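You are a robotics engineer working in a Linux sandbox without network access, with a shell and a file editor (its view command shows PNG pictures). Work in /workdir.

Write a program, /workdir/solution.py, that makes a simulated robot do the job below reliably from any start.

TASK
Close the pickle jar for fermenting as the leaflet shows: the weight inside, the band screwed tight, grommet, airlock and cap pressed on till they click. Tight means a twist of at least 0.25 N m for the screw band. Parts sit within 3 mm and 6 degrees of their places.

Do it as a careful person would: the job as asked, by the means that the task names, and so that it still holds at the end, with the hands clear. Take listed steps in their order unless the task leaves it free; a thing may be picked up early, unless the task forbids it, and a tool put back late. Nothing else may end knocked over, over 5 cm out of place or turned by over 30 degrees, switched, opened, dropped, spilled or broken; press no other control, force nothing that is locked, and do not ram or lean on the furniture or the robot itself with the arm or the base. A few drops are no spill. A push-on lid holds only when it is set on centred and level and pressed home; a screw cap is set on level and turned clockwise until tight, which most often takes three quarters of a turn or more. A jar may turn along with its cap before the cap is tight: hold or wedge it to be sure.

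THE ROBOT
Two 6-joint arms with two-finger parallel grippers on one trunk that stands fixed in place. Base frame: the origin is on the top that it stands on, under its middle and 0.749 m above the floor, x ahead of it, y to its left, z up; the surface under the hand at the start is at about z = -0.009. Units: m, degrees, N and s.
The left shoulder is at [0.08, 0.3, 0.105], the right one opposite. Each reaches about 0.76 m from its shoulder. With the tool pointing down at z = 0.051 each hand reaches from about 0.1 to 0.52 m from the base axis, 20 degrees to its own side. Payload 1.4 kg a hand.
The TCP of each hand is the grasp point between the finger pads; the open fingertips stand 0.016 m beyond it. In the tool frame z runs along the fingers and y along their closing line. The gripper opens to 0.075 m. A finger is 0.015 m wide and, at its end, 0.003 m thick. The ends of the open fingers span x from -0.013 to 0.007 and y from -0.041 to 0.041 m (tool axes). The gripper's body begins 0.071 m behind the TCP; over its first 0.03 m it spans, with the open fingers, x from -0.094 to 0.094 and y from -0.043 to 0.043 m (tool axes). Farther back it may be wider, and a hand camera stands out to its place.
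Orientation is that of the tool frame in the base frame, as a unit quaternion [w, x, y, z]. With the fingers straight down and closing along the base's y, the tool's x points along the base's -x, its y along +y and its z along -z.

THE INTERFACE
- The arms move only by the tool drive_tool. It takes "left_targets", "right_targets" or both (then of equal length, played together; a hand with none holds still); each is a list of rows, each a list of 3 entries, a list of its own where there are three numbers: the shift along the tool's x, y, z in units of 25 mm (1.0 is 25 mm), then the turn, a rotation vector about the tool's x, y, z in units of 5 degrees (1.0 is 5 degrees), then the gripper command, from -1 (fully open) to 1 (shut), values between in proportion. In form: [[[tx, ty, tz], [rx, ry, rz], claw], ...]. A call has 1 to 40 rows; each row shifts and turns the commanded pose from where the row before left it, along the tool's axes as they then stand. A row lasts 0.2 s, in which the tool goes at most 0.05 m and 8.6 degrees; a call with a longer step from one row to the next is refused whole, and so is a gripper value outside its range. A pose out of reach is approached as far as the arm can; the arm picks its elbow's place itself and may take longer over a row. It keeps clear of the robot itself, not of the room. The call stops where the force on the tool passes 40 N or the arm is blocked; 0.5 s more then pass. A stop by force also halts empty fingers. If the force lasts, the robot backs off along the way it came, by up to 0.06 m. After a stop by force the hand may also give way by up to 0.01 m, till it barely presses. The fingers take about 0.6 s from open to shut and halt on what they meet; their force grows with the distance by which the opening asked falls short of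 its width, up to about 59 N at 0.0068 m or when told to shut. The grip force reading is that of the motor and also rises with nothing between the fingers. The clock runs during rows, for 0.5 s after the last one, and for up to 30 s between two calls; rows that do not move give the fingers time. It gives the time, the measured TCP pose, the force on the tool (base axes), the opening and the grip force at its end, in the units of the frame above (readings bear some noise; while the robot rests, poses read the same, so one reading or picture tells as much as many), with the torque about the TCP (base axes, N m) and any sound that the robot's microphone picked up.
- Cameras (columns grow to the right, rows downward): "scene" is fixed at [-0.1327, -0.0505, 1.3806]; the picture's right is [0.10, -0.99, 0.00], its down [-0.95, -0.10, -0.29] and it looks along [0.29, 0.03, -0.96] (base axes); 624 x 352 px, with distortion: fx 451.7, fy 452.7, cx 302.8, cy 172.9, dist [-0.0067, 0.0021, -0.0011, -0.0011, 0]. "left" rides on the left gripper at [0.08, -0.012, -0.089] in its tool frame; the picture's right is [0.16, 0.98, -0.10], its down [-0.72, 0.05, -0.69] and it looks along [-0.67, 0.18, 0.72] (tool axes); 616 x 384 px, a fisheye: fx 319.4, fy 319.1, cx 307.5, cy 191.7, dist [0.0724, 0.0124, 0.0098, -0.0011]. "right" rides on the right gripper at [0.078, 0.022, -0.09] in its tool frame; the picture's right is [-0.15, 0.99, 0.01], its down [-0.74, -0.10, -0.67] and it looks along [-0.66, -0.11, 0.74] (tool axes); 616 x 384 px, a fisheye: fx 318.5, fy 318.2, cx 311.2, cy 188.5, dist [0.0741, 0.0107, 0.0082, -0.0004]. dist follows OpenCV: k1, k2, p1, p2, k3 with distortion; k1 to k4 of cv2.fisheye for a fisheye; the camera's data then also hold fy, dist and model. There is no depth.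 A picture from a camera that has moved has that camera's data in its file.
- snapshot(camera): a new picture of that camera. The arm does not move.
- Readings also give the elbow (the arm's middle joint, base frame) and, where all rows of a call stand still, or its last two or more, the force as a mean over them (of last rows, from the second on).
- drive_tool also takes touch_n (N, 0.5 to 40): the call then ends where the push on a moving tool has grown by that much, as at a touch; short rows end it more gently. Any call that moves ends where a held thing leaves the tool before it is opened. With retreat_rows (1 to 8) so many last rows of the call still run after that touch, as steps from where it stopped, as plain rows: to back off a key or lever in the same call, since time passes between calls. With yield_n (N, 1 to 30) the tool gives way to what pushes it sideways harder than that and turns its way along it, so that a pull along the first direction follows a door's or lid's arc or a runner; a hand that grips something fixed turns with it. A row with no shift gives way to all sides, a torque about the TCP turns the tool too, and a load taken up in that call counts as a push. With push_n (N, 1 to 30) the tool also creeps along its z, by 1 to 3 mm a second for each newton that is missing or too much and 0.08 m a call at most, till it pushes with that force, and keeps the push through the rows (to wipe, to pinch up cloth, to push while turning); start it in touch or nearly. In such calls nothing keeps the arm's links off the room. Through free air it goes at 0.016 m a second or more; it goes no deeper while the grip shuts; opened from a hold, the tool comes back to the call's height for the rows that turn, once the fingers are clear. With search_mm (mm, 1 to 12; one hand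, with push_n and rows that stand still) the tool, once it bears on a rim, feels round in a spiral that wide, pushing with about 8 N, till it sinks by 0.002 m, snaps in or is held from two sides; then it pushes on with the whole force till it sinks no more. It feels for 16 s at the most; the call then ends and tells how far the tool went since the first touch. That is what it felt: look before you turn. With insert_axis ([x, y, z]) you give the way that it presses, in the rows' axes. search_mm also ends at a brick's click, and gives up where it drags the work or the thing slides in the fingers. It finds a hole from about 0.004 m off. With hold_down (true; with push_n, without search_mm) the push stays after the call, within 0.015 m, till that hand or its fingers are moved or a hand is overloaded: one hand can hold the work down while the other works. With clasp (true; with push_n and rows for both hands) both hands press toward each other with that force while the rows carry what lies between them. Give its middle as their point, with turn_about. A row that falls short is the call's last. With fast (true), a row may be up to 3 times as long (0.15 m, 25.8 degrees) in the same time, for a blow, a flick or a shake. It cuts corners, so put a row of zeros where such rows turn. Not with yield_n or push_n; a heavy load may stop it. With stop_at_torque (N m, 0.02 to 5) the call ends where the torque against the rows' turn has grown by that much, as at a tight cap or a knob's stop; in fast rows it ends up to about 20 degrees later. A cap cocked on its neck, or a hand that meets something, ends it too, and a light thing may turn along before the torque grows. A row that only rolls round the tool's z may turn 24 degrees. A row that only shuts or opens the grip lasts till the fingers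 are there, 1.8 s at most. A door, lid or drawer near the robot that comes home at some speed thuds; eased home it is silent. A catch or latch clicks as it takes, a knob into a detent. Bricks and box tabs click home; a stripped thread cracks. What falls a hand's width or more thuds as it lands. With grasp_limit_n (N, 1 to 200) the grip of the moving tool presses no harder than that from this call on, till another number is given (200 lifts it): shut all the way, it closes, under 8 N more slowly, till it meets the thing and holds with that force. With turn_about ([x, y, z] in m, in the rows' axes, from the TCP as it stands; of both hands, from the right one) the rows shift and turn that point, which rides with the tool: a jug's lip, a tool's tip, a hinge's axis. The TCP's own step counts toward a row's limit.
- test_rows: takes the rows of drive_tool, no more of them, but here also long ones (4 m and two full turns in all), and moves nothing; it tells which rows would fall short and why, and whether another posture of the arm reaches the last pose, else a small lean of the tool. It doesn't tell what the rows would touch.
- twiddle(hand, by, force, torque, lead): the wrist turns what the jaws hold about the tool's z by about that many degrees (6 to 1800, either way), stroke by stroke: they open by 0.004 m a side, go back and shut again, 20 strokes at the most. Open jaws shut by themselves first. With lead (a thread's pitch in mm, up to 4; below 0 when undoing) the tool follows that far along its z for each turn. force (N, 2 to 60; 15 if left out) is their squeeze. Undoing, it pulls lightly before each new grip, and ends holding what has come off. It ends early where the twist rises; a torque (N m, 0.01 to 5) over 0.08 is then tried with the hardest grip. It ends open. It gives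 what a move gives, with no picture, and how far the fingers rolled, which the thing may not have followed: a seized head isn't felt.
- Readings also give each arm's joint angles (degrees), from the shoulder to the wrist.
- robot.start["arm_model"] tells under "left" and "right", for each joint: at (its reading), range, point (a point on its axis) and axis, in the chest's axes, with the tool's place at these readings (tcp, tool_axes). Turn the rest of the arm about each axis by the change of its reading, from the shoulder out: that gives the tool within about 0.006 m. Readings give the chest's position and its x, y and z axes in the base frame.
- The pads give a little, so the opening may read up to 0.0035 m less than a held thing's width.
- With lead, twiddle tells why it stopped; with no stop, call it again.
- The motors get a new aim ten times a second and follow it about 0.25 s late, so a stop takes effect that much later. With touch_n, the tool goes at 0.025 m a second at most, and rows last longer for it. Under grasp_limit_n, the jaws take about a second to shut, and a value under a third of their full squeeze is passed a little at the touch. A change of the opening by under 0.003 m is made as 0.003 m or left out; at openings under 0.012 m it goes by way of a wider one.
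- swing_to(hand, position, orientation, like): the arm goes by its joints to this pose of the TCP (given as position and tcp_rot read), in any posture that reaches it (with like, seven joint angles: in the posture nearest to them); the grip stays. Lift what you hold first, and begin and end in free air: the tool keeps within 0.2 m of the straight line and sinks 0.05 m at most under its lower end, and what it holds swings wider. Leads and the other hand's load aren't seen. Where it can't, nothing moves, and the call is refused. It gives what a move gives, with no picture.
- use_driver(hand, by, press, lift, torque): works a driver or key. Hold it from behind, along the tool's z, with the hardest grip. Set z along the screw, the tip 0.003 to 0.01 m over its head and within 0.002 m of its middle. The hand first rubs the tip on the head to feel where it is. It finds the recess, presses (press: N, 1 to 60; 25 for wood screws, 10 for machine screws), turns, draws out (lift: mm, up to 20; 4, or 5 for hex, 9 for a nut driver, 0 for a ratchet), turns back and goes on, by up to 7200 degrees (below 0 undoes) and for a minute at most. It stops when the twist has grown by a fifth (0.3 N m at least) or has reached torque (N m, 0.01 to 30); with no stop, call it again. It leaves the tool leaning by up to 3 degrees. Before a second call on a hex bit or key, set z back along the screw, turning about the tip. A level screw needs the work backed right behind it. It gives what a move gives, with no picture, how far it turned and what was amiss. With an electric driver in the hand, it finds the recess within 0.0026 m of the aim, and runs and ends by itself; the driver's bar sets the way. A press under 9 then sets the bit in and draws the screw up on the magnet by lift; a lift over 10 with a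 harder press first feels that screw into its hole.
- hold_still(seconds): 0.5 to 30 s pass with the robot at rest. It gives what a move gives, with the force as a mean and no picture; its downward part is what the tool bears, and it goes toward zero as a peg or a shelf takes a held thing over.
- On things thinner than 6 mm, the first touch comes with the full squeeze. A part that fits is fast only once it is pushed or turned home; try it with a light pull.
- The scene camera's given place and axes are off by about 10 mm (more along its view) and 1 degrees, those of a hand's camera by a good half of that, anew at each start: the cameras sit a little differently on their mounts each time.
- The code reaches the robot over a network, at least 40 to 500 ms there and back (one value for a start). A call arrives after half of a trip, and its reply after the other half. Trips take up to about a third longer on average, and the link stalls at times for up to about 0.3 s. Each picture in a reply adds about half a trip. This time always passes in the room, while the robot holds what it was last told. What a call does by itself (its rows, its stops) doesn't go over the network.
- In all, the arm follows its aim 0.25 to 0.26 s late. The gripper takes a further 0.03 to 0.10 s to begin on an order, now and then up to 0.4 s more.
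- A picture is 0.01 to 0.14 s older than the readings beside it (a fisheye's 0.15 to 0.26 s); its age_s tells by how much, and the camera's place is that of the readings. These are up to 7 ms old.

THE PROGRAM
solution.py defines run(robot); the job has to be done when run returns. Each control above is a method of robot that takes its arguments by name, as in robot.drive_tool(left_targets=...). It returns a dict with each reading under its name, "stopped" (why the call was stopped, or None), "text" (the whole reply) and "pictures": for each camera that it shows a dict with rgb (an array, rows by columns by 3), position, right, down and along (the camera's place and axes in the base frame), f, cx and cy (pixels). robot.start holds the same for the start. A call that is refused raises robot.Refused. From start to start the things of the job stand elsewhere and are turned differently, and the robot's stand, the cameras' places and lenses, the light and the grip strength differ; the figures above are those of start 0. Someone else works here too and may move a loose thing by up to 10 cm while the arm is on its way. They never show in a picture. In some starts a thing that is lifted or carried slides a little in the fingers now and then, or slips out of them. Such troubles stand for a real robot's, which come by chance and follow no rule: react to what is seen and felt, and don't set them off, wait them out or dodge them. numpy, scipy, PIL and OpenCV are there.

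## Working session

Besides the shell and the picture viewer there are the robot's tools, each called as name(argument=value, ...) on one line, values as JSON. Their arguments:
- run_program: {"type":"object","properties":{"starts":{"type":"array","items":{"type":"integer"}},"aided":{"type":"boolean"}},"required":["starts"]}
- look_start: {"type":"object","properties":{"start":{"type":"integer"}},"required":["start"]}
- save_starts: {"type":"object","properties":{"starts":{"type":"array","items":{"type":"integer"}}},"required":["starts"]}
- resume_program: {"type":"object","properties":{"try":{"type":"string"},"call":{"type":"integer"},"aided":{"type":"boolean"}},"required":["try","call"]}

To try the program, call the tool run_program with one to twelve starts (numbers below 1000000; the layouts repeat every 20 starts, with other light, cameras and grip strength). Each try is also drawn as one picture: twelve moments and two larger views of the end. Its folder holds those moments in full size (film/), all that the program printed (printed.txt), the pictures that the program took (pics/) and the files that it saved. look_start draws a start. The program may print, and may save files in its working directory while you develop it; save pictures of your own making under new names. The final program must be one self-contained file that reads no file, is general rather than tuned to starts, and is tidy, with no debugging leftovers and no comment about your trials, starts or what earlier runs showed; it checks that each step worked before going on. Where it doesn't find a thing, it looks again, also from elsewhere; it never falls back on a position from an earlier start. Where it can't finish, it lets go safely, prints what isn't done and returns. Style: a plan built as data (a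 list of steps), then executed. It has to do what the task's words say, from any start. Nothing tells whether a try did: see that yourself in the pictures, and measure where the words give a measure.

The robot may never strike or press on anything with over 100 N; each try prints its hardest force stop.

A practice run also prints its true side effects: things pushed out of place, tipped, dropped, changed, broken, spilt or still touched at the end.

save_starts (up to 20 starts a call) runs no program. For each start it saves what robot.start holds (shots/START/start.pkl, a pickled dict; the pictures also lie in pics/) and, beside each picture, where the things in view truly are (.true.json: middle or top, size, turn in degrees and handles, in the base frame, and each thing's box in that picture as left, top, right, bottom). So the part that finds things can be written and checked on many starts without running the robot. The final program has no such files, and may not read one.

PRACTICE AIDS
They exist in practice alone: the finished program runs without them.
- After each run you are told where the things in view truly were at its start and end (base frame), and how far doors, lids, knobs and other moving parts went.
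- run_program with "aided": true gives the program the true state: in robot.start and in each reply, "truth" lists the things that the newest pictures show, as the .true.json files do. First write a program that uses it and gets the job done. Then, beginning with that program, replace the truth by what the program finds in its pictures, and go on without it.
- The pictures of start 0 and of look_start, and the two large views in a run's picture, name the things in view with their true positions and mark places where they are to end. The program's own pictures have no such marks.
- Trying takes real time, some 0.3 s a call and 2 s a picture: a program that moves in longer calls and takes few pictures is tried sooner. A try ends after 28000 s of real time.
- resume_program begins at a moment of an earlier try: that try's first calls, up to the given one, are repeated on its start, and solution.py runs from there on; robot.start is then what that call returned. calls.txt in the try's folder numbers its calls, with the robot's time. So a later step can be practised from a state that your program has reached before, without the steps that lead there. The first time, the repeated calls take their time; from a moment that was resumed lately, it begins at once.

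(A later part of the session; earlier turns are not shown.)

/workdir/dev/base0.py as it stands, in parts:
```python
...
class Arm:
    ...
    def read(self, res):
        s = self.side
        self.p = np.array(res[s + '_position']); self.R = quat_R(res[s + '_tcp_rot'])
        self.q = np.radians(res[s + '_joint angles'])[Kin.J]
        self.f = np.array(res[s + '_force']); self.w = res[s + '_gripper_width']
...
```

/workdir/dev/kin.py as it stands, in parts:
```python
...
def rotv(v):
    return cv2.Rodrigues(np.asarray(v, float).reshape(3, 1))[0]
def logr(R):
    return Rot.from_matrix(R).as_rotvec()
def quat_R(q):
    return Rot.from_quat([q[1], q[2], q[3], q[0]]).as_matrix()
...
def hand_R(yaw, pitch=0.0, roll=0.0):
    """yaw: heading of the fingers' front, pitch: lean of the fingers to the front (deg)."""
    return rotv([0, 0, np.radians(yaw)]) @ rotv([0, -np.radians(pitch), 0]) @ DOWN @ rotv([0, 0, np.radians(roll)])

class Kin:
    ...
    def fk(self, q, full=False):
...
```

```bash
cd /workdir/runs/003_start0; ls . pics | head -30; head -120 printed.txt | cut -c1-420; head -5 calls.txt | cut -c1-300
```

```text
.:
calls.txt
film
film.png
log.pkl
pics
printed.txt
solution.py

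pics:
000_left.json
000_left.png
000_right.json
000_right.png
000_scene.json
000_scene.png
039_left.json
039_left.png
044_right.json
044_right.png
049_right.json
049_right.png
053_right.json
053_right.png
058_right.json
058_right.png
063_right.json
063_right.png
068_right.json
068_right.png
['Refused', 'start']
left go [0.399 0.297 0.121] err mm [ 0.  -0.2  0. ] deg [0. 0. 0.] F [0.8 0.8 0. ] None [] t 0.9
left go [0.399 0.297 0.121] err mm [ 0.  -0.2  0. ] deg [0. 0. 0.] F [ 0.   0.4 -0.3] None [] t 2.0
left go [0.399 0.297 0.121] err mm [ 0.  -0.2  0. ] deg [0. 0. 0.] F [ 0.2 -1.1  1.1] None [] t 3.0
time_s: 3.0
left_position: [0.3988, 0.2969, 0.1208]
left_tcp_rot: [0.003, -0.002, 1.0, -0.003]
left_force: [0.2, -1.1, 1.1]
left_mean force: [-0.01, -0.37, -0.38]
left_moment: [0.0, -0.01, -0.02]
left_gripper_width: 0.075
left_gripper_force: 0.0
left_joint angles: [0.3, 24.5, 0.0, 75.5, 79.6, 89.7, 0.4]
left_elbow: [0.1901, 0.2991, 0.345]
right_position: [0.3982, -0.2978, 0.131]
right_tcp_rot: [0.002, 0.002, 1.0, 0.003]
right_force: [0.2, -0.3, 0.1]
right_mean force: [0.29, -0.2, 0.01]
right_moment: [-0.03, 0.0, -0.02]
right_gripper_width: 0.075
right_gripper_force: 0.0
right_joint angles: [0.2, 24.7, 0.0, 72.9, 82.2, 89.7, 0.5]
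right_elbow: [0.1912, -0.3002, 0.3449]
left joints allow a turn about the tool's z of: [120.0, -120.0]
chest position: [-0.0, -0.0002, 0.1051]
chest axes: [[1.0, 0.0, 0.0], [0.0, 1.0, 0.0], [0.0, 0.0, 1.0]]
dict_keys(['stopped', 'text', 'time_s', 'left_position', 'left_tcp_rot', 'left_force', 'left_mean force', 'left_moment', 'left_gripper_width', 'left_gripper_force', 'left_joint angles', 'left_elbow', 'right_position', 'right_tcp_rot', 'right_force', 'right_mean force', 'right_moment', 'right_gripper_width', 'right_gripper_force', 'right_joint angles', 'right_elbow', "left joints allow a turn about the tool's z of", '
{'stopped': None, 'text': 'left hand would fall short: row 1 (row 1: joint 4 at its end (1 is at the shoulder); short by 0.166 m and 0.0 degrees; no clear posture reaches the last pose from here)', 'left hand would fall short': 'row 1 (row 1: joint 4 at its end (1 is at the shoulder); short by 0.166 m and 0.0 degrees; no clear posture reaches the last pose from here)', 'truth': [{'name': 'pickle jar', 'centre': [0.29
left go [0.35 0.3  0.22] err mm [-1.2 -0.8  0. ] deg [-0.1  0.5  0.1] F [-0.5 -0.1 -0.6] None [] t 5.0
left go [0.35 0.3  0.22] err mm [-1.2 -0.8  0.1] deg [-0.1  0.4  0.1] F [ 0.4  0.2 -0.9] None [] t 6.0
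left go [0.35 0.3  0.22] err mm [-1.2 -0.8  0.1] deg [-0.1  0.4  0.1] F [ 1.3  0.1 -0.7] None [] t 7.1
left go [0.35 0.3  0.22] err mm [-1.2 -0.8  0.1] deg [-0.1  0.4  0.1] F [ 0.6 -0.7 -0.4] None [] t 8.1
left go [0.35  0.3   0.222] err mm [-0.7  0.1 -0.8] deg [-0.2  0.3  0.2] F [-0.5 -0.6 -1.9] None [] t 9.1
left go [0.35  0.3   0.224] err mm [1.3 0.6 0.6] deg [-0.2 -0.2  0.2] F [-2.9  0.  -3.4] None [] t 10.1
left go [0.35  0.3   0.226] err mm [ 0.8  0.4 -0.2] deg [-0.  -0.2  0.2] F [-2.5  0.  -2.9] None [] t 11.1
left go [0.35  0.3   0.228] err mm [1.8 0.5 0.6] deg [-0.  -0.2  0.2] F [-2.  -0.3 -2.1] None [] t 12.2
left go [0.35 0.3  0.23] err mm [0.6 0.3 0.5] deg [-0.  -0.2  0.2] F [-1.2  1.  -2.3] None [] t 13.2
left go [0.35  0.3   0.232] err mm [ 0.5 -0.5  0.4] deg [-0.1 -0.2  0.1] F [-3.3  0.4 -3.3] None [] t 14.2
left go [0.35 0.3  0.23] err mm [ 0.1 -0.5  0.7] deg [-0.1  0.   0.1] F [-0.3 -0.2  2.2] None [] t 15.3
left go [0.35  0.3   0.228] err mm [-0.1 -0.8 -0.8] deg [-0.1  0.4  0.1] F [2.2 0.2 2.7] None [] t 16.4
left go [0.35  0.3   0.226] err mm [-1.  -1.  -0.2] deg [-0.1  0.4  0.1] F [1.9 0.7 2. ] None [] t 17.4
left go [0.35  0.3   0.224] err mm [-0.9 -0.8 -0.2] deg [-0.1  0.4  0.1] F [2.6 0.2 1.7] None [] t 18.5
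left go [0.35  0.3   0.222] err mm [-1.   0.  -0.3] deg [-0.   0.4  0.2] F [ 2.6 -0.4  2.9] None [] t 19.5
left go [0.35 0.3  0.22] err mm [-0.8  0.2  0.1] deg [-0.   0.4  0.2] F [ 2.8 -0.7  1.8] None [] t 20.5
left go [0.35  0.302 0.22 ] err mm [0.1 0.3 0.4] deg [0.  0.3 0.4] F [ 0.6 -1.2  2.2] None [] t 21.6
left go [0.35  0.304 0.22 ] err mm [-0.1  0.6  0.3] deg [0.  0.3 0.4] F [ 1.5 -1.5  2. ] None [] t 22.6
left go [0.35  0.306 0.22 ] err mm [-0.1  0.8  0.5] deg [0.  0.3 0.4] F [ 1.2 -1.2  2.4] None [] t 23.7
left go [0.35  0.308 0.22 ] err mm [-0.2  0.6  0.3] deg [0.  0.3 0.4] F [ 1.3 -1.5  1.8] None [] t 25.0
left go [0.35 0.31 0.22] err mm [-0.4  1.   0.2] deg [0.  0.3 0.4] F [ 1.4 -1.5  1.2] None [] t 26.0
left go [0.35  0.312 0.22 ] err mm [-0.9  0.7 -0.2] deg [0.1 0.3 0.5] F [ 1.2 -0.4 -0.3] None [] t 27.1
left go [0.35 0.31 0.22] err mm [-0.2  0.7  0.6] deg [0.1 0.2 0.1] F [-1.6 -0.6 -2.6] None [] t 28.1
left go [0.35  0.308 0.22 ] err mm [-0.6  0.3  0.3] deg [-0.1  0.2 -0. ] F [1.6 0.5 2.1] None [] t 29.1
left go [0.35  0.306 0.22 ] err mm [-0.7  0.2  0.1] deg [-0.2  0.3 -0. ] F [1.7 0.3 2. ] None [] t 30.2
left go [0.35  0.304 0.22 ] err mm [-0.5  0.   0.2] deg [-0.2  0.3 -0. ] F [1.5 0.2 1.4] None [] t 31.2
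left go [0.35  0.302 0.22 ] err mm [-0.8  0.8 -0.3] deg [-0.3  0.3 -0.2] F [2.8 0.7 2. ] None [] t 32.2
left go [0.35 0.3  0.22] err mm [-0.7  0.4 -0.3] deg [-0.3  0.3 -0.2] F [1.5 0.6 2. ] None [] t 33.2
taken dict_keys(['stopped', 'text', 'taken', 'truth', 'pictures', 'tag', 'cam'])
right go [ 0.35 -0.3   0.22] err mm [-0.9  1.1 -0.9] deg [ 0.   0.5 -0.2] F [3.  1.8 3.1] None [] t 35.3
right go [ 0.4  -0.23  0.17] err mm [-4.7 -0.2 -0.5] deg [-0.3  0.2  0.2] F [-3.6 -1.5 -2.8] None [] t 36.8
right go [ 0.47 -0.23  0.17] err mm [ 0.3 -1.7  0.1] deg [-0.2 -0.1 -0.3] F [-6.3 -0.7 -3. ] None [] t 38.0
right go [ 0.4  -0.23  0.17] err mm [-1.1 -0.1  0.7] deg [-0.1  0.5  0.3] F [3.9 0.7 2.7] None [] t 39.7
right go [ 0.4  -0.23  0.17] err mm [-1.7  0.3  0.3] deg [-0.1  0.5  0.3] F [3.6 0.7 2.5] None [] t 40.7
right go [ 0.44 -0.23  0.07] err mm [-2.3  2.   1.4] deg [-0.1  0.1 -0.1] F [0.1 0.7 1.6] None [] t 42.2
right go [ 0.4  -0.23  0.17] err mm [ 0.6 -0.4 -2.4] deg [-0.2  0.2  0.2] F [-1.3 -0.9 -2.2] None [] t 44.1
right go [ 0.4  -0.12  0.17] err mm [2.8 1.8 1.3] deg [-0.   0.1  0.2] F [-3.9 -4.  -3.4] None [] t 45.6
right go [ 0.47 -0.12  0.17] err mm [ 1.2 -1.  -2.1] deg [-0.2 -0.2 -0.3] F [-6.6 -3.7 -3.7] None [] t 46.8
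right go [ 0.4  -0.12  0.17] err mm [-1.4 -1.4 -1.1] deg [-0.2  0.5  0.3] F [4.5 3.9 2.2] None [] t 48.5
right go [ 0.4  -0.12  0.17] err mm [-1.6 -1.4 -1.2] deg [-0.2  0.5  0.3] F [3.3 2.4 1.8] None [] t 49.6
right go [ 0.44 -0.12  0.07] err mm [-1.  -0.6  1.9] deg [-0.2 -0.  -0.3] F [-1.1  0.9  2.3] None [] t 51.0
right go [ 0.4  -0.12  0.17] err mm [-0.1 -1.3 -1.3] deg [-0.1  0.3  0.3] F [-1.6  0.3 -2.7] None [] t 53.0
right go [ 0.4  -0.02  0.17] err mm [ 2.3 -0.2  0.7] deg [-0.1  0.2  0.3] F [-5.2 -4.5 -3.6] None [] t 54.5
right go [ 0.47 -0.02  0.17] err mm [-44.3  -0.2   0.2] deg [ 0.3 -0.5 -0.3] F [-6.  -3.2 -3.5] None [] t 55.5
right go [ 0.4  -0.02  0.17] err mm [-47.4  -2.5  -2.4] deg [ 0.1 -0.   0.2] F [2.9 2.5 0.8] None [] t 57.2
right go [ 0.4  -0.02  0.17] err mm [-47.7  -2.4  -2.5] deg [0.1 0.1 0.4] F [2.7 4.  2.6] None [] t 58.2
right go [ 0.44 -0.02  0.07] err mm [-50.2  -2.2   0.8] deg [ 0.2 -0.4 -0.2] F [-1.1 -0.4  0.4] None [] t 59.7
right go [ 0.4  -0.02  0.17] err mm [-51.4   0.1  -3.5] deg [0.2 0.1 0.4] F [ 0.3  0.1 -1.8] None [] t 61.6
right go [0.374 0.048 0.19 ] err mm [-48.5  -1.6  -3.8] deg [-0.  -0.4 -0.4] F [-4.  -6.4 -3.2] None [] t 63.9
right go [0.374 0.048 0.104] err mm [-48.6   0.2   0.9] deg [-0.1 -0.3 -0.1] F [1.2 1.2 1.4] None [] t 65.3
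right go [0.351 0.022 0.094] err mm [-48.    0.3  -4.9] deg [-0.  -0.   0.1] F [1.6 2.8 0.6] None [] t 66.9
right go [0.374 0.048 0.19 ] err mm [-48.7  -1.3  -1.6] deg [ 0.4 -0.4 -0. ] F [-3.4 -4.3 -3.7] None [] t 68.7
right go [0.44  0.055 0.19 ] err mm [-47.3  -4.   -0.5] deg [ 0.6 -0.4 -0.4] F [-3.3 -2.3 -1.6] None [] t 70.0
right go [0.44  0.055 0.053] err mm [-45.8  -2.7  -0.9] deg [ 0.3 -0.3 -0. ] F [-0.6  0.2  1.5] None [] t 71.8
right go [0.414 0.031 0.043] err mm [-45.6  -0.9  -4. ] deg [-0.  -0.1  0.1] F [ 4.6  3.8 -0.2] None [] t 73.3
right go [0.44  0.055 0.19 ] err mm [-48.2  -0.2  -5.8] deg [-0.5  0.3  0.3] F [ 0.5  0.3 -1.3] None [] t 75.4
right go [0.296 0.003 0.19 ] err mm [-46.4  -0.5  -3.9] deg [-0.2  0.2  0.2] F [ 0.3  0.7 -2.1] None [] t 77.1
right go [0.296 0.003 0.049] err mm [-45.6   1.4   0.7] deg [ 0.1 -0.4 -0.3] F [-0.6  0.8  0.9] None [] t 78.7
right go [ 0.275 -0.025  0.039] err mm [-45.2   2.1  -1.4] deg [-0.  0.  0.] F [1.8 1.9 0. ] None [] t 80.2
right go [0.296 0.003 0.19 ] err mm [-48.9   2.5  -2. ] deg [ 0.2 -0.1  0.1] F [-2.3 -4.3 -3.1] None [] t 82.4
right go [ 0.223 -0.087  0.19 ] err mm [-48.4   2.2  -2.7] deg [ 0.2 -0.2  0.2] F [1.  0.9 2.5] None [] t 83.8
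right go [ 0.223 -0.087  0.04 ] err mm [-48.3  -1.4  -1.7] deg [ 0.1 -0.2 -0.3] F [-0.8 -0.6  0.2] None [] t 85.6
right go [ 0.202 -0.115  0.03 ] err mm [-46.3   0.5   0.3] deg [-0.1  0.2  0.2] F [0.4 1.7 1.5] None [] t 87.0
right go [ 0.223 -0.087  0.19 ] err mm [-50.6  -0.4  -3.4] deg [ 0.1  0.1 -0.2] F [-1.4 -1.4 -3.1] None [] t 89.5
right go [0.214 0.107 0.19 ] err mm [-47.6  -5.1  -3. ] deg [ 0.5 -0.3 -0.5] F [-1.2 -4.1 -4.5] None [] t 91.3
right go [0.214 0.107 0.071] err mm [-47.7  -1.6  -2.3] deg [-0.  -0.4 -0.2] F [-0.7 -0.8  1. ] None [] t 92.8
right go [0.202 0.074 0.061] err mm [-45.7  -1.1  -2.8] deg [-0.2 -0.1  0.1] F [1.2 4.2 1.2] None [] t 94.3
right go [0.214 0.107 0.19 ] err mm [-45.4   1.1  -4.4] deg [ 0.2 -0.3 -0.1] F [-1.4 -4.4 -3.2] None [] t 96.5
right go [ 0.3 -0.3  0.2] err mm [-47.7  -1.1  -3.3] deg [-0.1 -0.1 -0.1] F [-0.7  0.8  0. ] None [] t 99.5
left go [0.21  0.342 0.19 ] err mm [-0.2  1.9 -2. ] deg [ 0.3 -0.2 -0.1] F [ 0.2 -0.8  1.4] None [] t 101.1
left go [0.21  0.342 0.064] err mm [-4.3 -0.8 48.2] deg [ 0.5 -1.8 -0. ] F [-1.5 -0.8 -1.7] None [] t 102.5
left go [0.176 0.333 0.054] err mm [29.5  8.8 58. ] deg [-0.8  3.1 -0. ] F [-1.  -1.  -1.2] None [] t 104.1
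left go [0.21  0.342 0.19 ] err mm [39.4  8.5 56.3] deg [-0.8  2.7  0.1] F [-1.6 -0.5 -3.9] None [] t 106.2
left go [0.329 0.305 0.19 ] err mm [38.8  9.9 50.2] deg [-0.9  3.1  0.2] F [-3.3 -0.5 -3.9] None [] t 107.8
left go [0.329 0.305 0.061] err mm [32.8 10.7 51.7] deg [-1.   2.7  0.2] F [ 1.6 -0.6  1.3] None [] t 109.4
left go [0.294 0.304 0.051] err mm [28.4 10.4 49.4] deg [-0.9  3.4  0.1] F [ 2.2 -0.8  1.3] None [] t 111.0
left go [0.329 0.305 0.19 ] err mm [37.5 11.2 50. ] deg [-0.7  3.   0. ] F [-3.9  0.2 -3.7] None [] t 113.1
left go [0.429 0.248 0.19 ] err mm [42.9  8.1 47. ] deg [-0.7  1.6  0.2] F [ 5.7 -0.1  3.4] None [] t 114.8
left go [0.429 0.248 0.05 ] err mm [31.3  8.9 46.3] deg [-1.   2.8 -0. ] F [ 0.9 -1.2  0.8] None [] t 116.5
left go [0.394 0.253 0.04 ] err mm [31.5  8.1 47.8] deg [-0.8  3.5  0. ] F [ 4.5 -0.1  1.6] None [] t 118.0
left go [0.429 0.248 0.19 ] err mm [43.7  8.9 46.9] deg [-1.   1.5 -0.1] F [-5.1  0.5 -4.5] None [] t 120.2
left go [0.297 0.159 0.19 ] err mm [38.3 10.5 55.5] deg [-0.6  3.2  0.1] F [-2.4  0.6 -3.6] None [] t 122.0
left go [0.297 0.159 0.165] err mm [37.9  8.8 55.2] deg [-1.1  3.  -0.2] F [1.2 0.9 2.2] None [] t 123.0
left go [0.267 0.177 0.155] err mm [37.2  9.5 55.2] deg [-0.7  3.2  0.1] F [ 2.2 -1.8  1.8] None [] t 124.5
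left go [0.297 0.159 0.19 ] err mm [37.8  9.7 53.3] deg [-1.1  2.7 -0.4] F [-3.3  1.6 -3.8] None [] t 126.2
1 0.9 s drive_tool
2 2.0 s drive_tool
3 3.0 s drive_tool
4 3.4 s test_rows
5 5.0 s drive_tool
```

```bash
cd /workdir/dev && cat > sheet.py <<'EOF'
import sys, pickle, numpy as np, cv2
def sheet(ims, out, cols=3, scale=1.0, labels=None):
    ims=[cv2.resize(np.ascontiguousarray(i),None,fx=scale,fy=scale,interpolation=cv2.INTER_CUBIC if scale>1 else cv2.INTER_AREA) for i in ims]
    h=max(i.shape[0] for i in ims); w=max(i.shape[1] for i in ims)
    rows=-(-len(ims)//cols)
    S=np.zeros((rows*h,cols*w,3),np.uint8)
    for k,i in enumerate(ims):
        if i.ndim==2: i=np.dstack([i]*3)
        S[k//cols*h:k//cols*h+i.shape[0],k%cols*w:k%cols*w+i.shape[1]]=i
        if labels: cv2.putText(S,str(labels[k]),(k%cols*w+3,k//cols*h+13),0,0.45,(0,255,0),1)
    cv2.imwrite(out,S[...,::-1])
EOF
python3 -c "
from sheet import *
L=pickle.load(open('../runs/003_start0/log.pkl','rb'))
print([l['tag'] for l in L])
ims=[l['pictures'][l['cam']]['rgb'][::-1,::-1] for l in L]
sheet([ims[i] for i in (1,3,5,2,4,6)],'../v/a.png',3)
sheet([ims[i] for i in (7,9,11,13,15,18,20,22,24)],'../v/b.png',3)
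"
```

```text
['', 'leaf', 'leaf', 'leaf', 'leaf', 'leaf', 'leaf', 'airlock', 'airlock', 'airlock cap', 'airlock cap', 'sealing ring', 'sealing ring', 'grommet', 'grommet', 'airlock float', 'airlock float', 'glass weight', 'glass weight', 'screw band', 'screw band', 'vented lid', 'vented lid', 'pickle jar', 'pickle jar', '']
```

View /workdir/v/a.png

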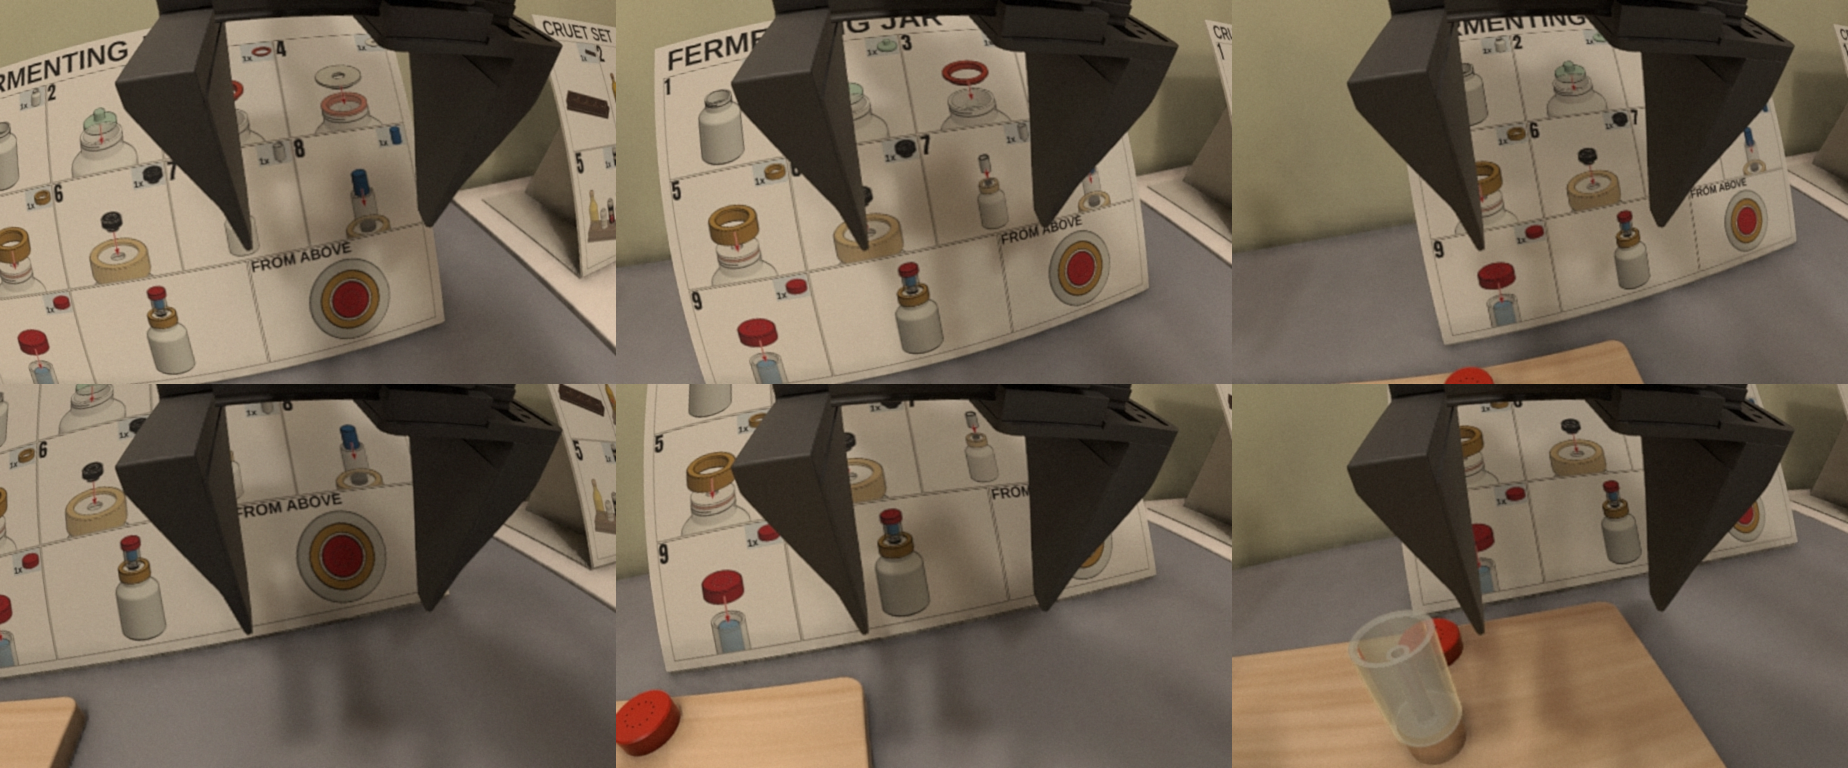

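View /workdir/v/b.png

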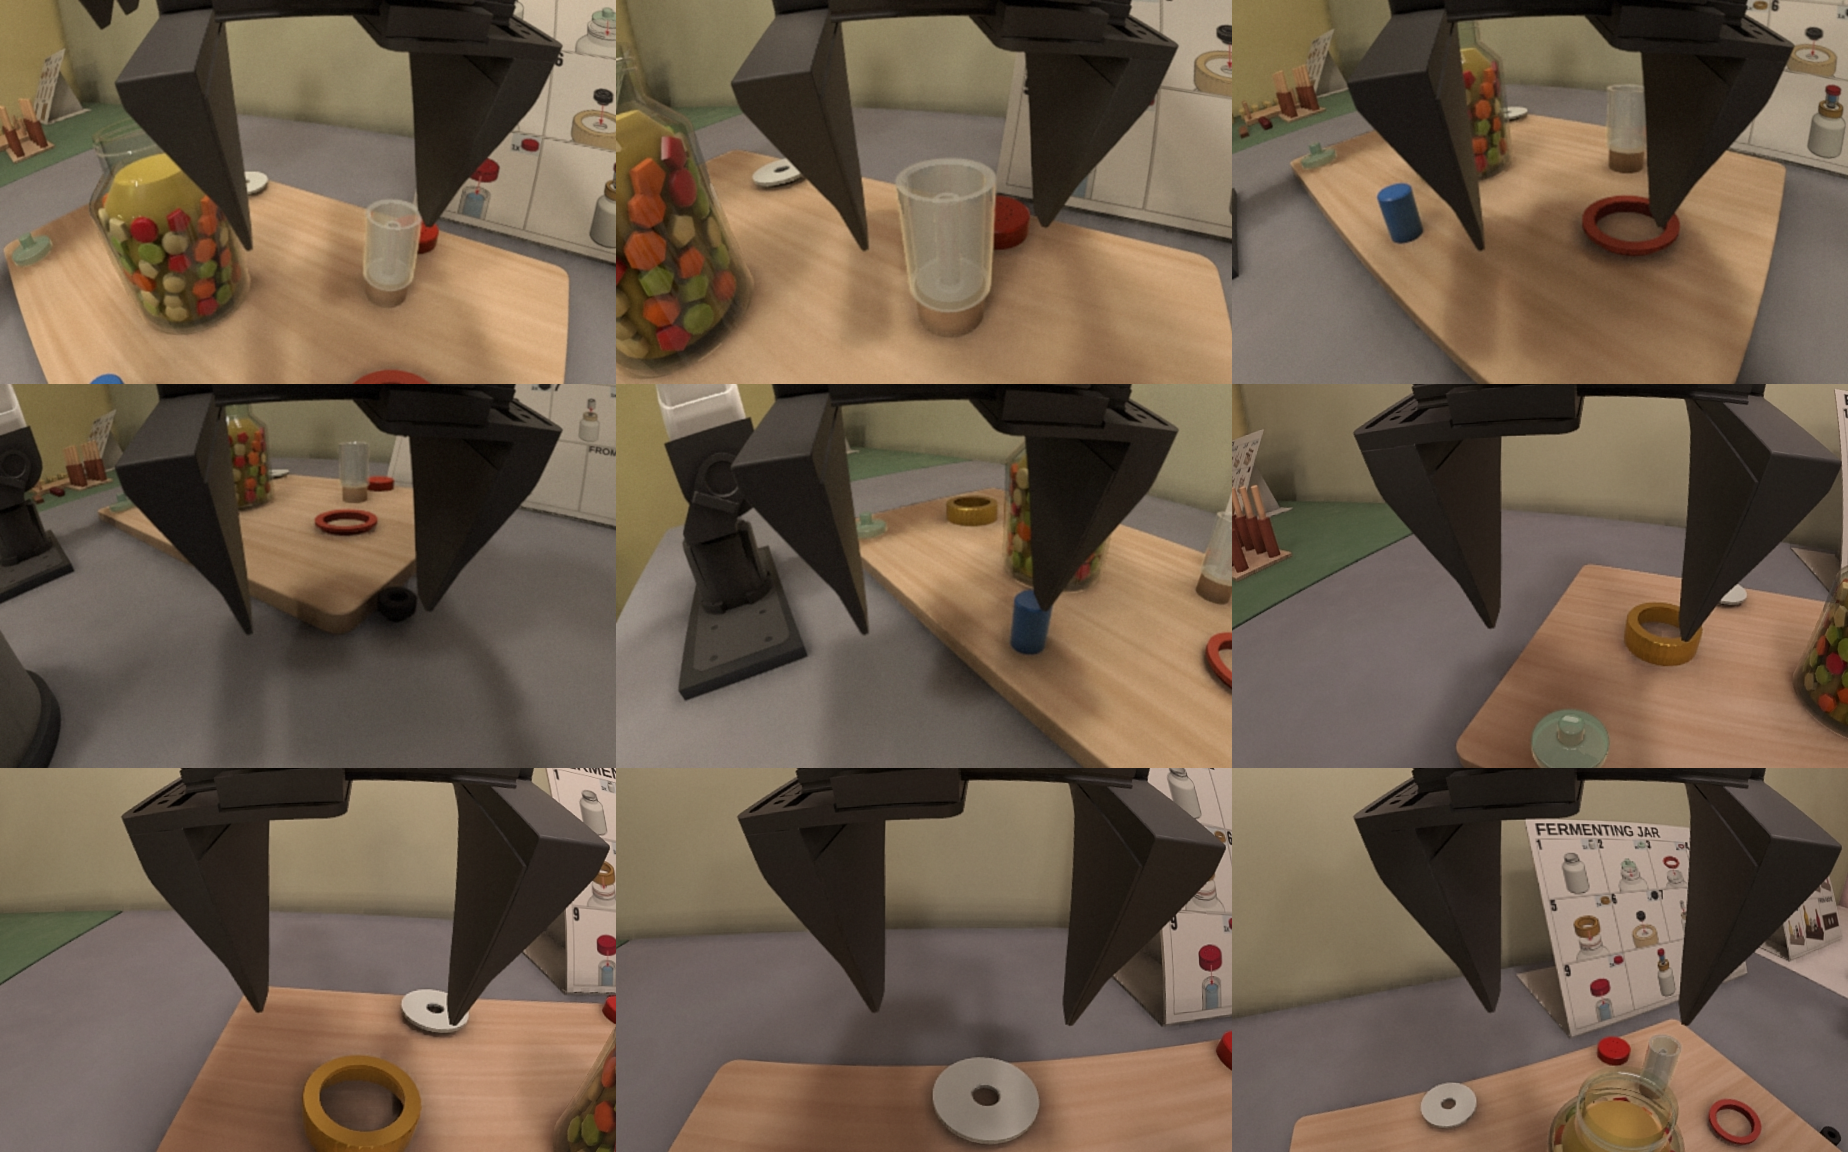

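```bash
cd /workdir/dev && cat > cam.py <<'EOF'
class Cam:
    def __init__(self, pic):
        self.rgb = np.asarray(pic['rgb'])
        self.p = np.array(pic['position'], float)
        u, _, vt = np.linalg.svd(np.array([pic['right'], pic['down'], pic['along']], float).T)
        self.R = u @ vt
        self.f = np.array([pic['f'], pic.get('fy', pic['f'])], float)
        self.c = np.array([pic['cx'], pic['cy']], float)
        self.d = np.array(pic.get('dist', np.zeros(5)), float)
        self.fish = pic.get('model') == 'fisheye'
        self.K = np.array([[self.f[0], 0, self.c[0]], [0, self.f[1], self.c[1]], [0, 0, 1]])
    def pix(self, X):
        X = np.asarray(X, float); d = self.d
        if self.fish:
            r = np.hypot(X[..., 0], X[..., 1]) + 1e-12
            t = np.arctan2(r, X[..., 2]); t2 = np.minimum(t * t, 2.5)
            s = t * (1 + t2 * (d[0] + t2 * (d[1] + t2 * (d[2] + t2 * d[3])))) / r
            return X[..., :2] * s[..., None] * self.f + self.c
        z = np.maximum(X[..., 2], 1e-3)
        x, y = X[..., 0] / z, X[..., 1] / z
        r2 = x * x + y * y
        s = 1 + r2 * (d[0] + r2 * (d[1] + r2 * d[4]))
        return np.stack([x * s + 2 * d[2] * x * y + d[3] * (r2 + 2 * x * x), y * s + d[2] * (r2 + 2 * y * y) + 2 * d[3] * x * y], -1) * self.f + self.c
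    def proj(self, P):
        return self.pix((np.asarray(P, float) - self.p) @ self.R)
    def local_ray(self, uv):
        uv = np.asarray(uv, float)
        f = cv2.fisheye.undistortPoints if self.fish else cv2.undistortPoints
        n = f(uv.reshape(-1, 1, 2), self.K, self.d).reshape(-1, 2)
        v = np.c_[n, np.ones(len(n))]
        return (v / np.linalg.norm(v, axis=1)[:, None]).reshape(uv.shape[:-1] + (3,))
    def ray(self, uv):
        return self.local_ray(uv) @ self.R.T
    def at_z(self, uv, z):
        d = self.ray(uv)
        return self.p + d * ((z - self.p[2]) / d[..., 2])[..., None]
EOF
cat > t_cam.py <<'EOF'
from kin import *
exec(open('cam.py').read())
from sheet import *
import json
L=pickle.load(open('../runs/003_start0/log.pkl','rb'))
print(L[9]['truth'][:3])
print(json.load(open('../shots/0/pics/000_left.true.json'))['things'][:4])
ims=[]
for i in (7,9,11,18,20,24):
    l=L[i]; c=Cam(l['pictures'][l['cam']]); im=c.rgb.copy()
    for t in l['truth']:
        if t['size'][0]>0.1: continue
        a=np.linspace(0,2*np.pi,40)
        for z in t['foot_top_z']:
            P=np.c_[t['centre'][0]+t['size'][0]/2*np.cos(a),t['centre'][1]+t['size'][0]/2*np.sin(a),z+0*a]
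            cv2.polylines(im,[(c.proj(P)*16).astype(np.int32)],False,(0,255,255),1,cv2.LINE_AA,4)
    ims.append(im[::-1,::-1])
sheet(ims,'../v/a.png',3)
for s in range(0,12):
    st=pickle.load(open(f'../shots/{s}/start.pkl','rb'))
    for h in ('left','right'):
        c=Cam(st['pictures'][h]); R=quat_R(st[h+'_tcp_rot'])
        print(s,h,((c.p-st[h+'_position'])@R).round(3),(R.T@c.R[:,2]).round(2),c.f,end=' ')
    print()
EOF
python3 t_cam.py; ls ../runs/003_start0/pics | tail -5
```

```text
[{'name': 'pickle jar', 'centre': [0.297, 0.159, 0.068], 'size': [0.084, 0.084, 0.124], 'yaw': -97.0, 'tilt': 0, 'foot_top_z': [0.006, 0.13]}, {'name': 'glass weight', 'centre': [0.21, 0.342, 0.018], 'size': [0.043, 0.043, 0.023], 'yaw': 156.0, 'tilt': 0, 'foot_top_z': [0.006, 0.029]}, {'name': 'sealing ring', 'centre': [0.296, 0.003, 0.01], 'size': [0.053, 0.053, 0.008], 'yaw': 32.0, 'tilt': 0, 'foot_top_z': [0.006, 0.014]}]
[{'name': 'pickle jar', 'centre': [0.297, 0.159, 0.068], 'size': [0.084, 0.084, 0.124], 'yaw': -97.0, 'tilt': 0, 'foot_top_z': [0.006, 0.13], 'box': [-82, -201, 148, 20]}, {'name': 'glass weight', 'centre': [0.21, 0.342, 0.018], 'size': [0.043, 0.043, 0.023], 'yaw': 156.0, 'tilt': 0, 'foot_top_z': [0.006, 0.029]}, {'name': 'sealing ring', 'centre': [0.296, 0.003, 0.01], 'size': [0.053, 0.053, 0.008], 'yaw': 32.0, 'tilt': 0, 'foot_top_z': [0.006, 0.014]}, {'name': 'vented lid', 'centre': [0.429, 0.248, 0.011], 'size': [0.053, 0.054, 0.009], 'yaw': -178.0, 'tilt': 0, 'foot_top_z': [0.006, 0.015], 'box': [157, 64, 239, 140]}]
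0 left [ 0.079 -0.012 -0.088] [-0.68  0.18  0.72] [319.4 319.1] 0 right [ 0.078  0.023 -0.089] [-0.66 -0.11  0.74] [318.5 318.2] 
1 left [ 0.075 -0.019 -0.091] [-0.67  0.14  0.73] [308.5 308.2] 1 right [ 0.082  0.016 -0.092] [-0.69 -0.1   0.72] [290.2 290. ] 
2 left [ 0.078 -0.021 -0.091] [-0.67  0.17  0.72] [325.4 325.1] 2 right [ 0.085  0.02  -0.091] [-0.65 -0.12  0.75] [303.9 303.6] 
3 left [ 0.078 -0.021 -0.091] [-0.66  0.12  0.74] [285.3 285.1] 3 right [ 0.081  0.015 -0.091] [-0.69 -0.16  0.7 ] [300.1 299.8] 
4 left [ 0.081 -0.022 -0.091] [-0.58  0.13  0.81] [308.2 307.9] 4 right [ 0.081  0.014 -0.092] [-0.61 -0.2   0.77] [308.4 308.2] 
5 left [ 0.08  -0.019 -0.088] [-0.57  0.16  0.81] [293.6 293.3] 5 right [ 0.077  0.016 -0.087] [-0.6  -0.19  0.78] [299.8 299.5] 
6 left [ 0.072 -0.021 -0.088] [-0.68  0.1   0.73] [303.5 303.3] 6 right [ 0.079  0.017 -0.088] [-0.61 -0.12  0.78] [289.1 288.9] 
7 left [ 0.075 -0.016 -0.088] [-0.7   0.14  0.7 ] [277.3 277.1] 7 right [ 0.082  0.012 -0.09 ] [-0.7  -0.09  0.71] [305.4 305.1] 
8 left [ 0.079 -0.018 -0.092] [-0.69  0.13  0.71] [320.8 320.5] 8 right [ 0.08   0.02  -0.091] [-0.62 -0.09  0.78] [309.2 308.9] 
9 left [ 0.08  -0.016 -0.091] [-0.65  0.08  0.75] [299.7 299.5] 9 right [ 0.077  0.017 -0.088] [-0.57 -0.18  0.8 ] [313.4 313.1] 
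10 left [ 0.084 -0.02  -0.091] [-0.62  0.14  0.77] [291.9 291.6] 10 right [ 0.078  0.021 -0.088] [-0.68 -0.16  0.71] [278.8 278.6] 
11 left [ 0.078 -0.015 -0.089] [-0.65  0.17  0.74] [308.8 308.5] 11 right [ 0.076  0.023 -0.089] [-0.69 -0.11  0.71] [301.9 301.7] 
131_left.png
133_left.json
133_left.png
135_scene.json
135_scene.png
```

View /workdir/v/a.png

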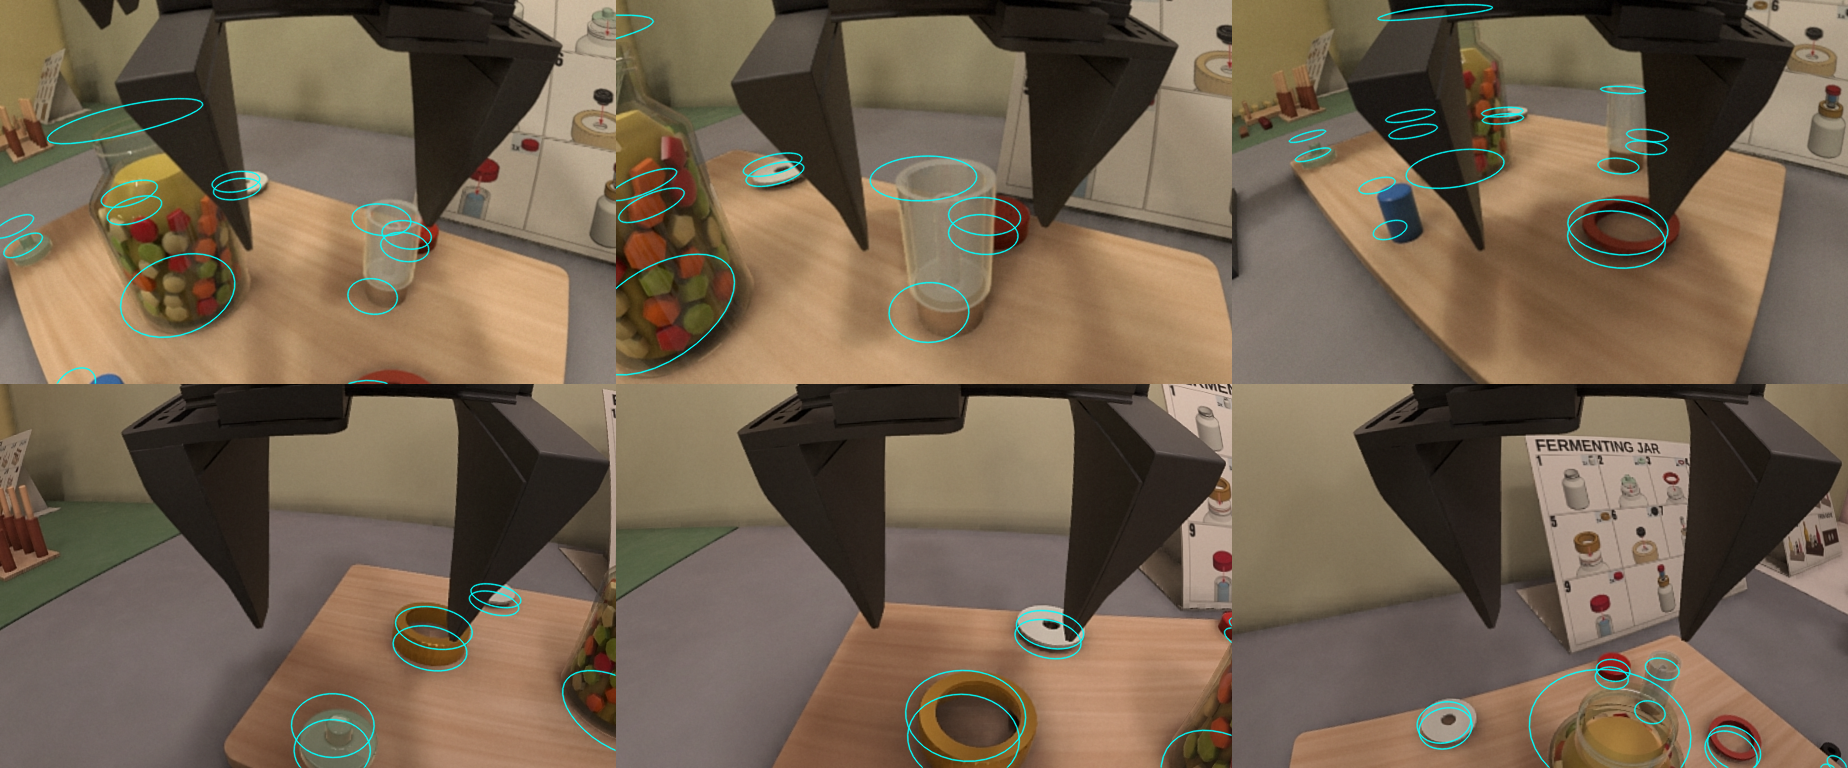

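```bash
cd /workdir/dev && cat > base0.py <<'EOF'
import pickle, time
LOG = []
LAST = {}
def hd(az):
    return np.array([np.cos(np.radians(az)), np.sin(np.radians(az)), 0.0])
UP = np.array([0, 0, 1.0])
class Arm:
    def __init__(self, robot, side):
        self.r, self.side = robot, side
        self.s = 1 if side == 'left' else -1
        self.k = Kin(robot.start['arm_model'][side], np.array(robot.start['chest position']))
        self.read(robot.start)
        self.cp, self.cR = self.p.copy(), self.R.copy()
        self.claw = -1.0
        self.base = np.r_[self.k.pt[0][:2], 0]
    def read(self, res):
        s = self.side
        LAST.update({k: v for k, v in res.items() if k not in ('pictures', 'text')})
        self.p = np.array(res[s + '_position']); self.R = quat_R(res[s + '_tcp_rot'])
        self.q = np.radians(res[s + '_joint angles'])[Kin.J]
        self.f = np.array(res[s + '_force']); self.w = res[s + '_gripper_width']
        self.m = np.array(res[s + '_moment'])
    def follow(self, poses, quiet=False, **kw):
        for i in range(0, len(poses), 40):
            rows = []
            for p, R in poses[i:i + 40]:
                rows.append([(self.cR.T @ (p - self.cp) / 0.025).tolist(), (np.degrees(logr(self.cR.T @ R)) / 5).tolist(), self.claw])
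                self.cp, self.cR = p, R
            res = self.r.drive_tool(**{self.side + '_targets': rows}, **kw)
            self.read(res)
            extra = {k: v for k, v in res.items() if not (k.startswith('left_') or k.startswith('right_') or k.startswith('chest') or 'allow' in k or k in ('text', 'truth', 'pictures', 'time_s')) and v}
            if not quiet or extra:
                print(self.side, 'go', p.round(3), 'err', ((self.p - p) * 1e3).round(1), np.degrees(logr(self.R @ R.T)).round(1), 'F', self.f, 'M', self.m, 'w', self.w, res[self.side + '_gripper_force'], 't', res['time_s'], extra or '')
            if res['stopped'] or np.linalg.norm(self.p - p) > 0.012:
                self.cp, self.cR = self.p.copy(), self.R.copy()
                break
        return res
    def line(self, p, R, step=0.04, n=None):
        p = np.array(p, float)
        rv = logr(self.cR.T @ R)
        n = n or max(1, int(np.ceil(max(np.linalg.norm(p - self.cp) / step, np.degrees(np.linalg.norm(rv)) / 8))))
        return [(self.cp + (p - self.cp) * i / n, self.cR @ rotv(rv * i / n)) for i in range(1, n + 1)]
    def go(self, p, R, step=0.04, n=None, **kw):
        return self.follow(self.line(p, R, step, n), **kw)
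    def seed(self, p):
        q = self.k.at.copy(); q[0] = np.radians(self.az(p)) * self.k.ax[0][2]; q[5] = 0
        return q
    def ik(self, p, R, margin=2):
        return self.k.ik(np.array(p, float), R, self.seed(p), margin)
    def goq(self, q, **kw):
        q0 = self.k.ik(self.cp, self.cR, self.q)
        q0 = self.q if q0 is None else q0
        n = 2
        while True:
            P = [(self.cp, self.cR)] + [self.k.fk(q0 + (q - q0) * i / n) for i in range(1, n + 1)]
            if all(np.linalg.norm(a[0] - b[0]) < 0.045 and np.linalg.norm(logr(a[1].T @ b[1])) < 0.145 for a, b in zip(P, P[1:])):
                return self.follow(P[1:], **kw)
            n += 2
    def goj(self, p, R, **kw):
        q = self.ik(p, R)
        if q is None:
            print('no ik', p); return None
        return self.goq(q, **kw)
    def grip(self, w, **kw):
        self.claw = float(np.clip(1 - 2 * w / 0.075, -1, 1))
        return self.follow([(self.cp, self.cR)] * 2, **kw)
    def az(self, p):
        return np.degrees(np.arctan2(p[1] - self.base[1], p[0] - self.base[0]))
    def park(self, az):
        return self.goj(self.base + 0.22 * hd(az) + 0.27 * UP, hand_R(az, 35))
    def rise(self):
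        az = self.az(self.p)
        self.go(self.p * [1, 1, 0] + 0.22 * UP - 0.02 * hd(az), hand_R(az, 25))
def snap(robot, cam, tag=''):
    res = robot.snapshot(camera=cam)
    res['tag'] = tag; res['cam'] = cam; res['read'] = {k: v for k, v in LAST.items() if k != 'truth'}
    LOG.append(res)
    return res
def dump():
    pickle.dump(LOG, open('log.pkl', 'wb'))
EOF
cat > e2.py <<'EOF'
def run(robot):
    L, Rr = Arm(robot, 'left'), Arm(robot, 'right')
    T = {t['name']: t for t in robot.start['truth']}
    rng = np.random.default_rng(1)
    try:
        for A in (L, Rr):
            A.rise(); A.park(A.s * 70)
        snap(robot, 'scene', 'parked')
        for A in (L, Rr):
            for az in (-A.s * 15, -A.s * 55):
                for roll in (-90, 90):
                    R = hand_R(az, 25, roll) @ rotv([0, np.radians(40), 0])
                    A.goj(A.base + 0.25 * hd(az) + 0.29 * UP + 0.12 * (R[:, 2] @ hd(az + 90)) * hd(az + 90) / 0.64, R); snap(robot, A.side, 'survey')
                A.goj(A.base + 0.2 * hd(az) + 0.22 * UP, hand_R(az, 20)); snap(robot, A.side, 'survey')
            A.park(A.s * 70)
        for A in (L, Rr):
            for name in ('airlock', 'airlock cap', 'sealing ring', 'grommet', 'airlock float', 'glass weight', 'screw band', 'vented lid', 'pickle jar'):
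                c = np.array(T[name]['centre']); top = T[name]['foot_top_z'][1]
                r = np.linalg.norm((c - A.base)[:2])
                if r > 0.46 or r < 0.19 or (c[1] * A.s < 0 and name != 'pickle jar'): continue
                az = A.az(c); d = hd(az)
                jar = np.array(T['pickle jar']['centre']); rel = (jar - c)
                near = name != 'pickle jar' and -0.22 < rel @ d < 0.12 and abs(rel @ hd(az + 90)) < 0.12
                if near: continue
                hi = np.array([c[0], c[1], 0.2]) - 0.02 * d
                if A.goj(hi, hand_R(az, 27)) is None: continue
                for dz, back, pitch, dy in ((0.035, 0.02, 22, 0), (0.03, 0.01, 8, 12)):
                    p = np.array([c[0], c[1], top + dz]) - back * d
                    if A.ik(p, hand_R(az + dy, pitch)) is None: continue
                    A.go(p, hand_R(az + dy, pitch)); snap(robot, A.side, name)
                A.go(hi, hand_R(az, 27))
            A.park(A.s * 20)
        L.goj([0.28, 0.06, 0.22], hand_R(-35, 25))
        Rr.goj([0.22, -0.06, 0.26], hand_R(55, 45)); snap(robot, 'right', 'gripper')
        for w in (0.06, 0.04, 0.02, 0.0):
            L.grip(w); snap(robot, 'left', 'fingers')
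        snap(robot, 'right', 'gripper')
    finally:
        dump()
EOF
cat kin.py base0.py e2.py > ../solution.py
```

```text
(no output)
```

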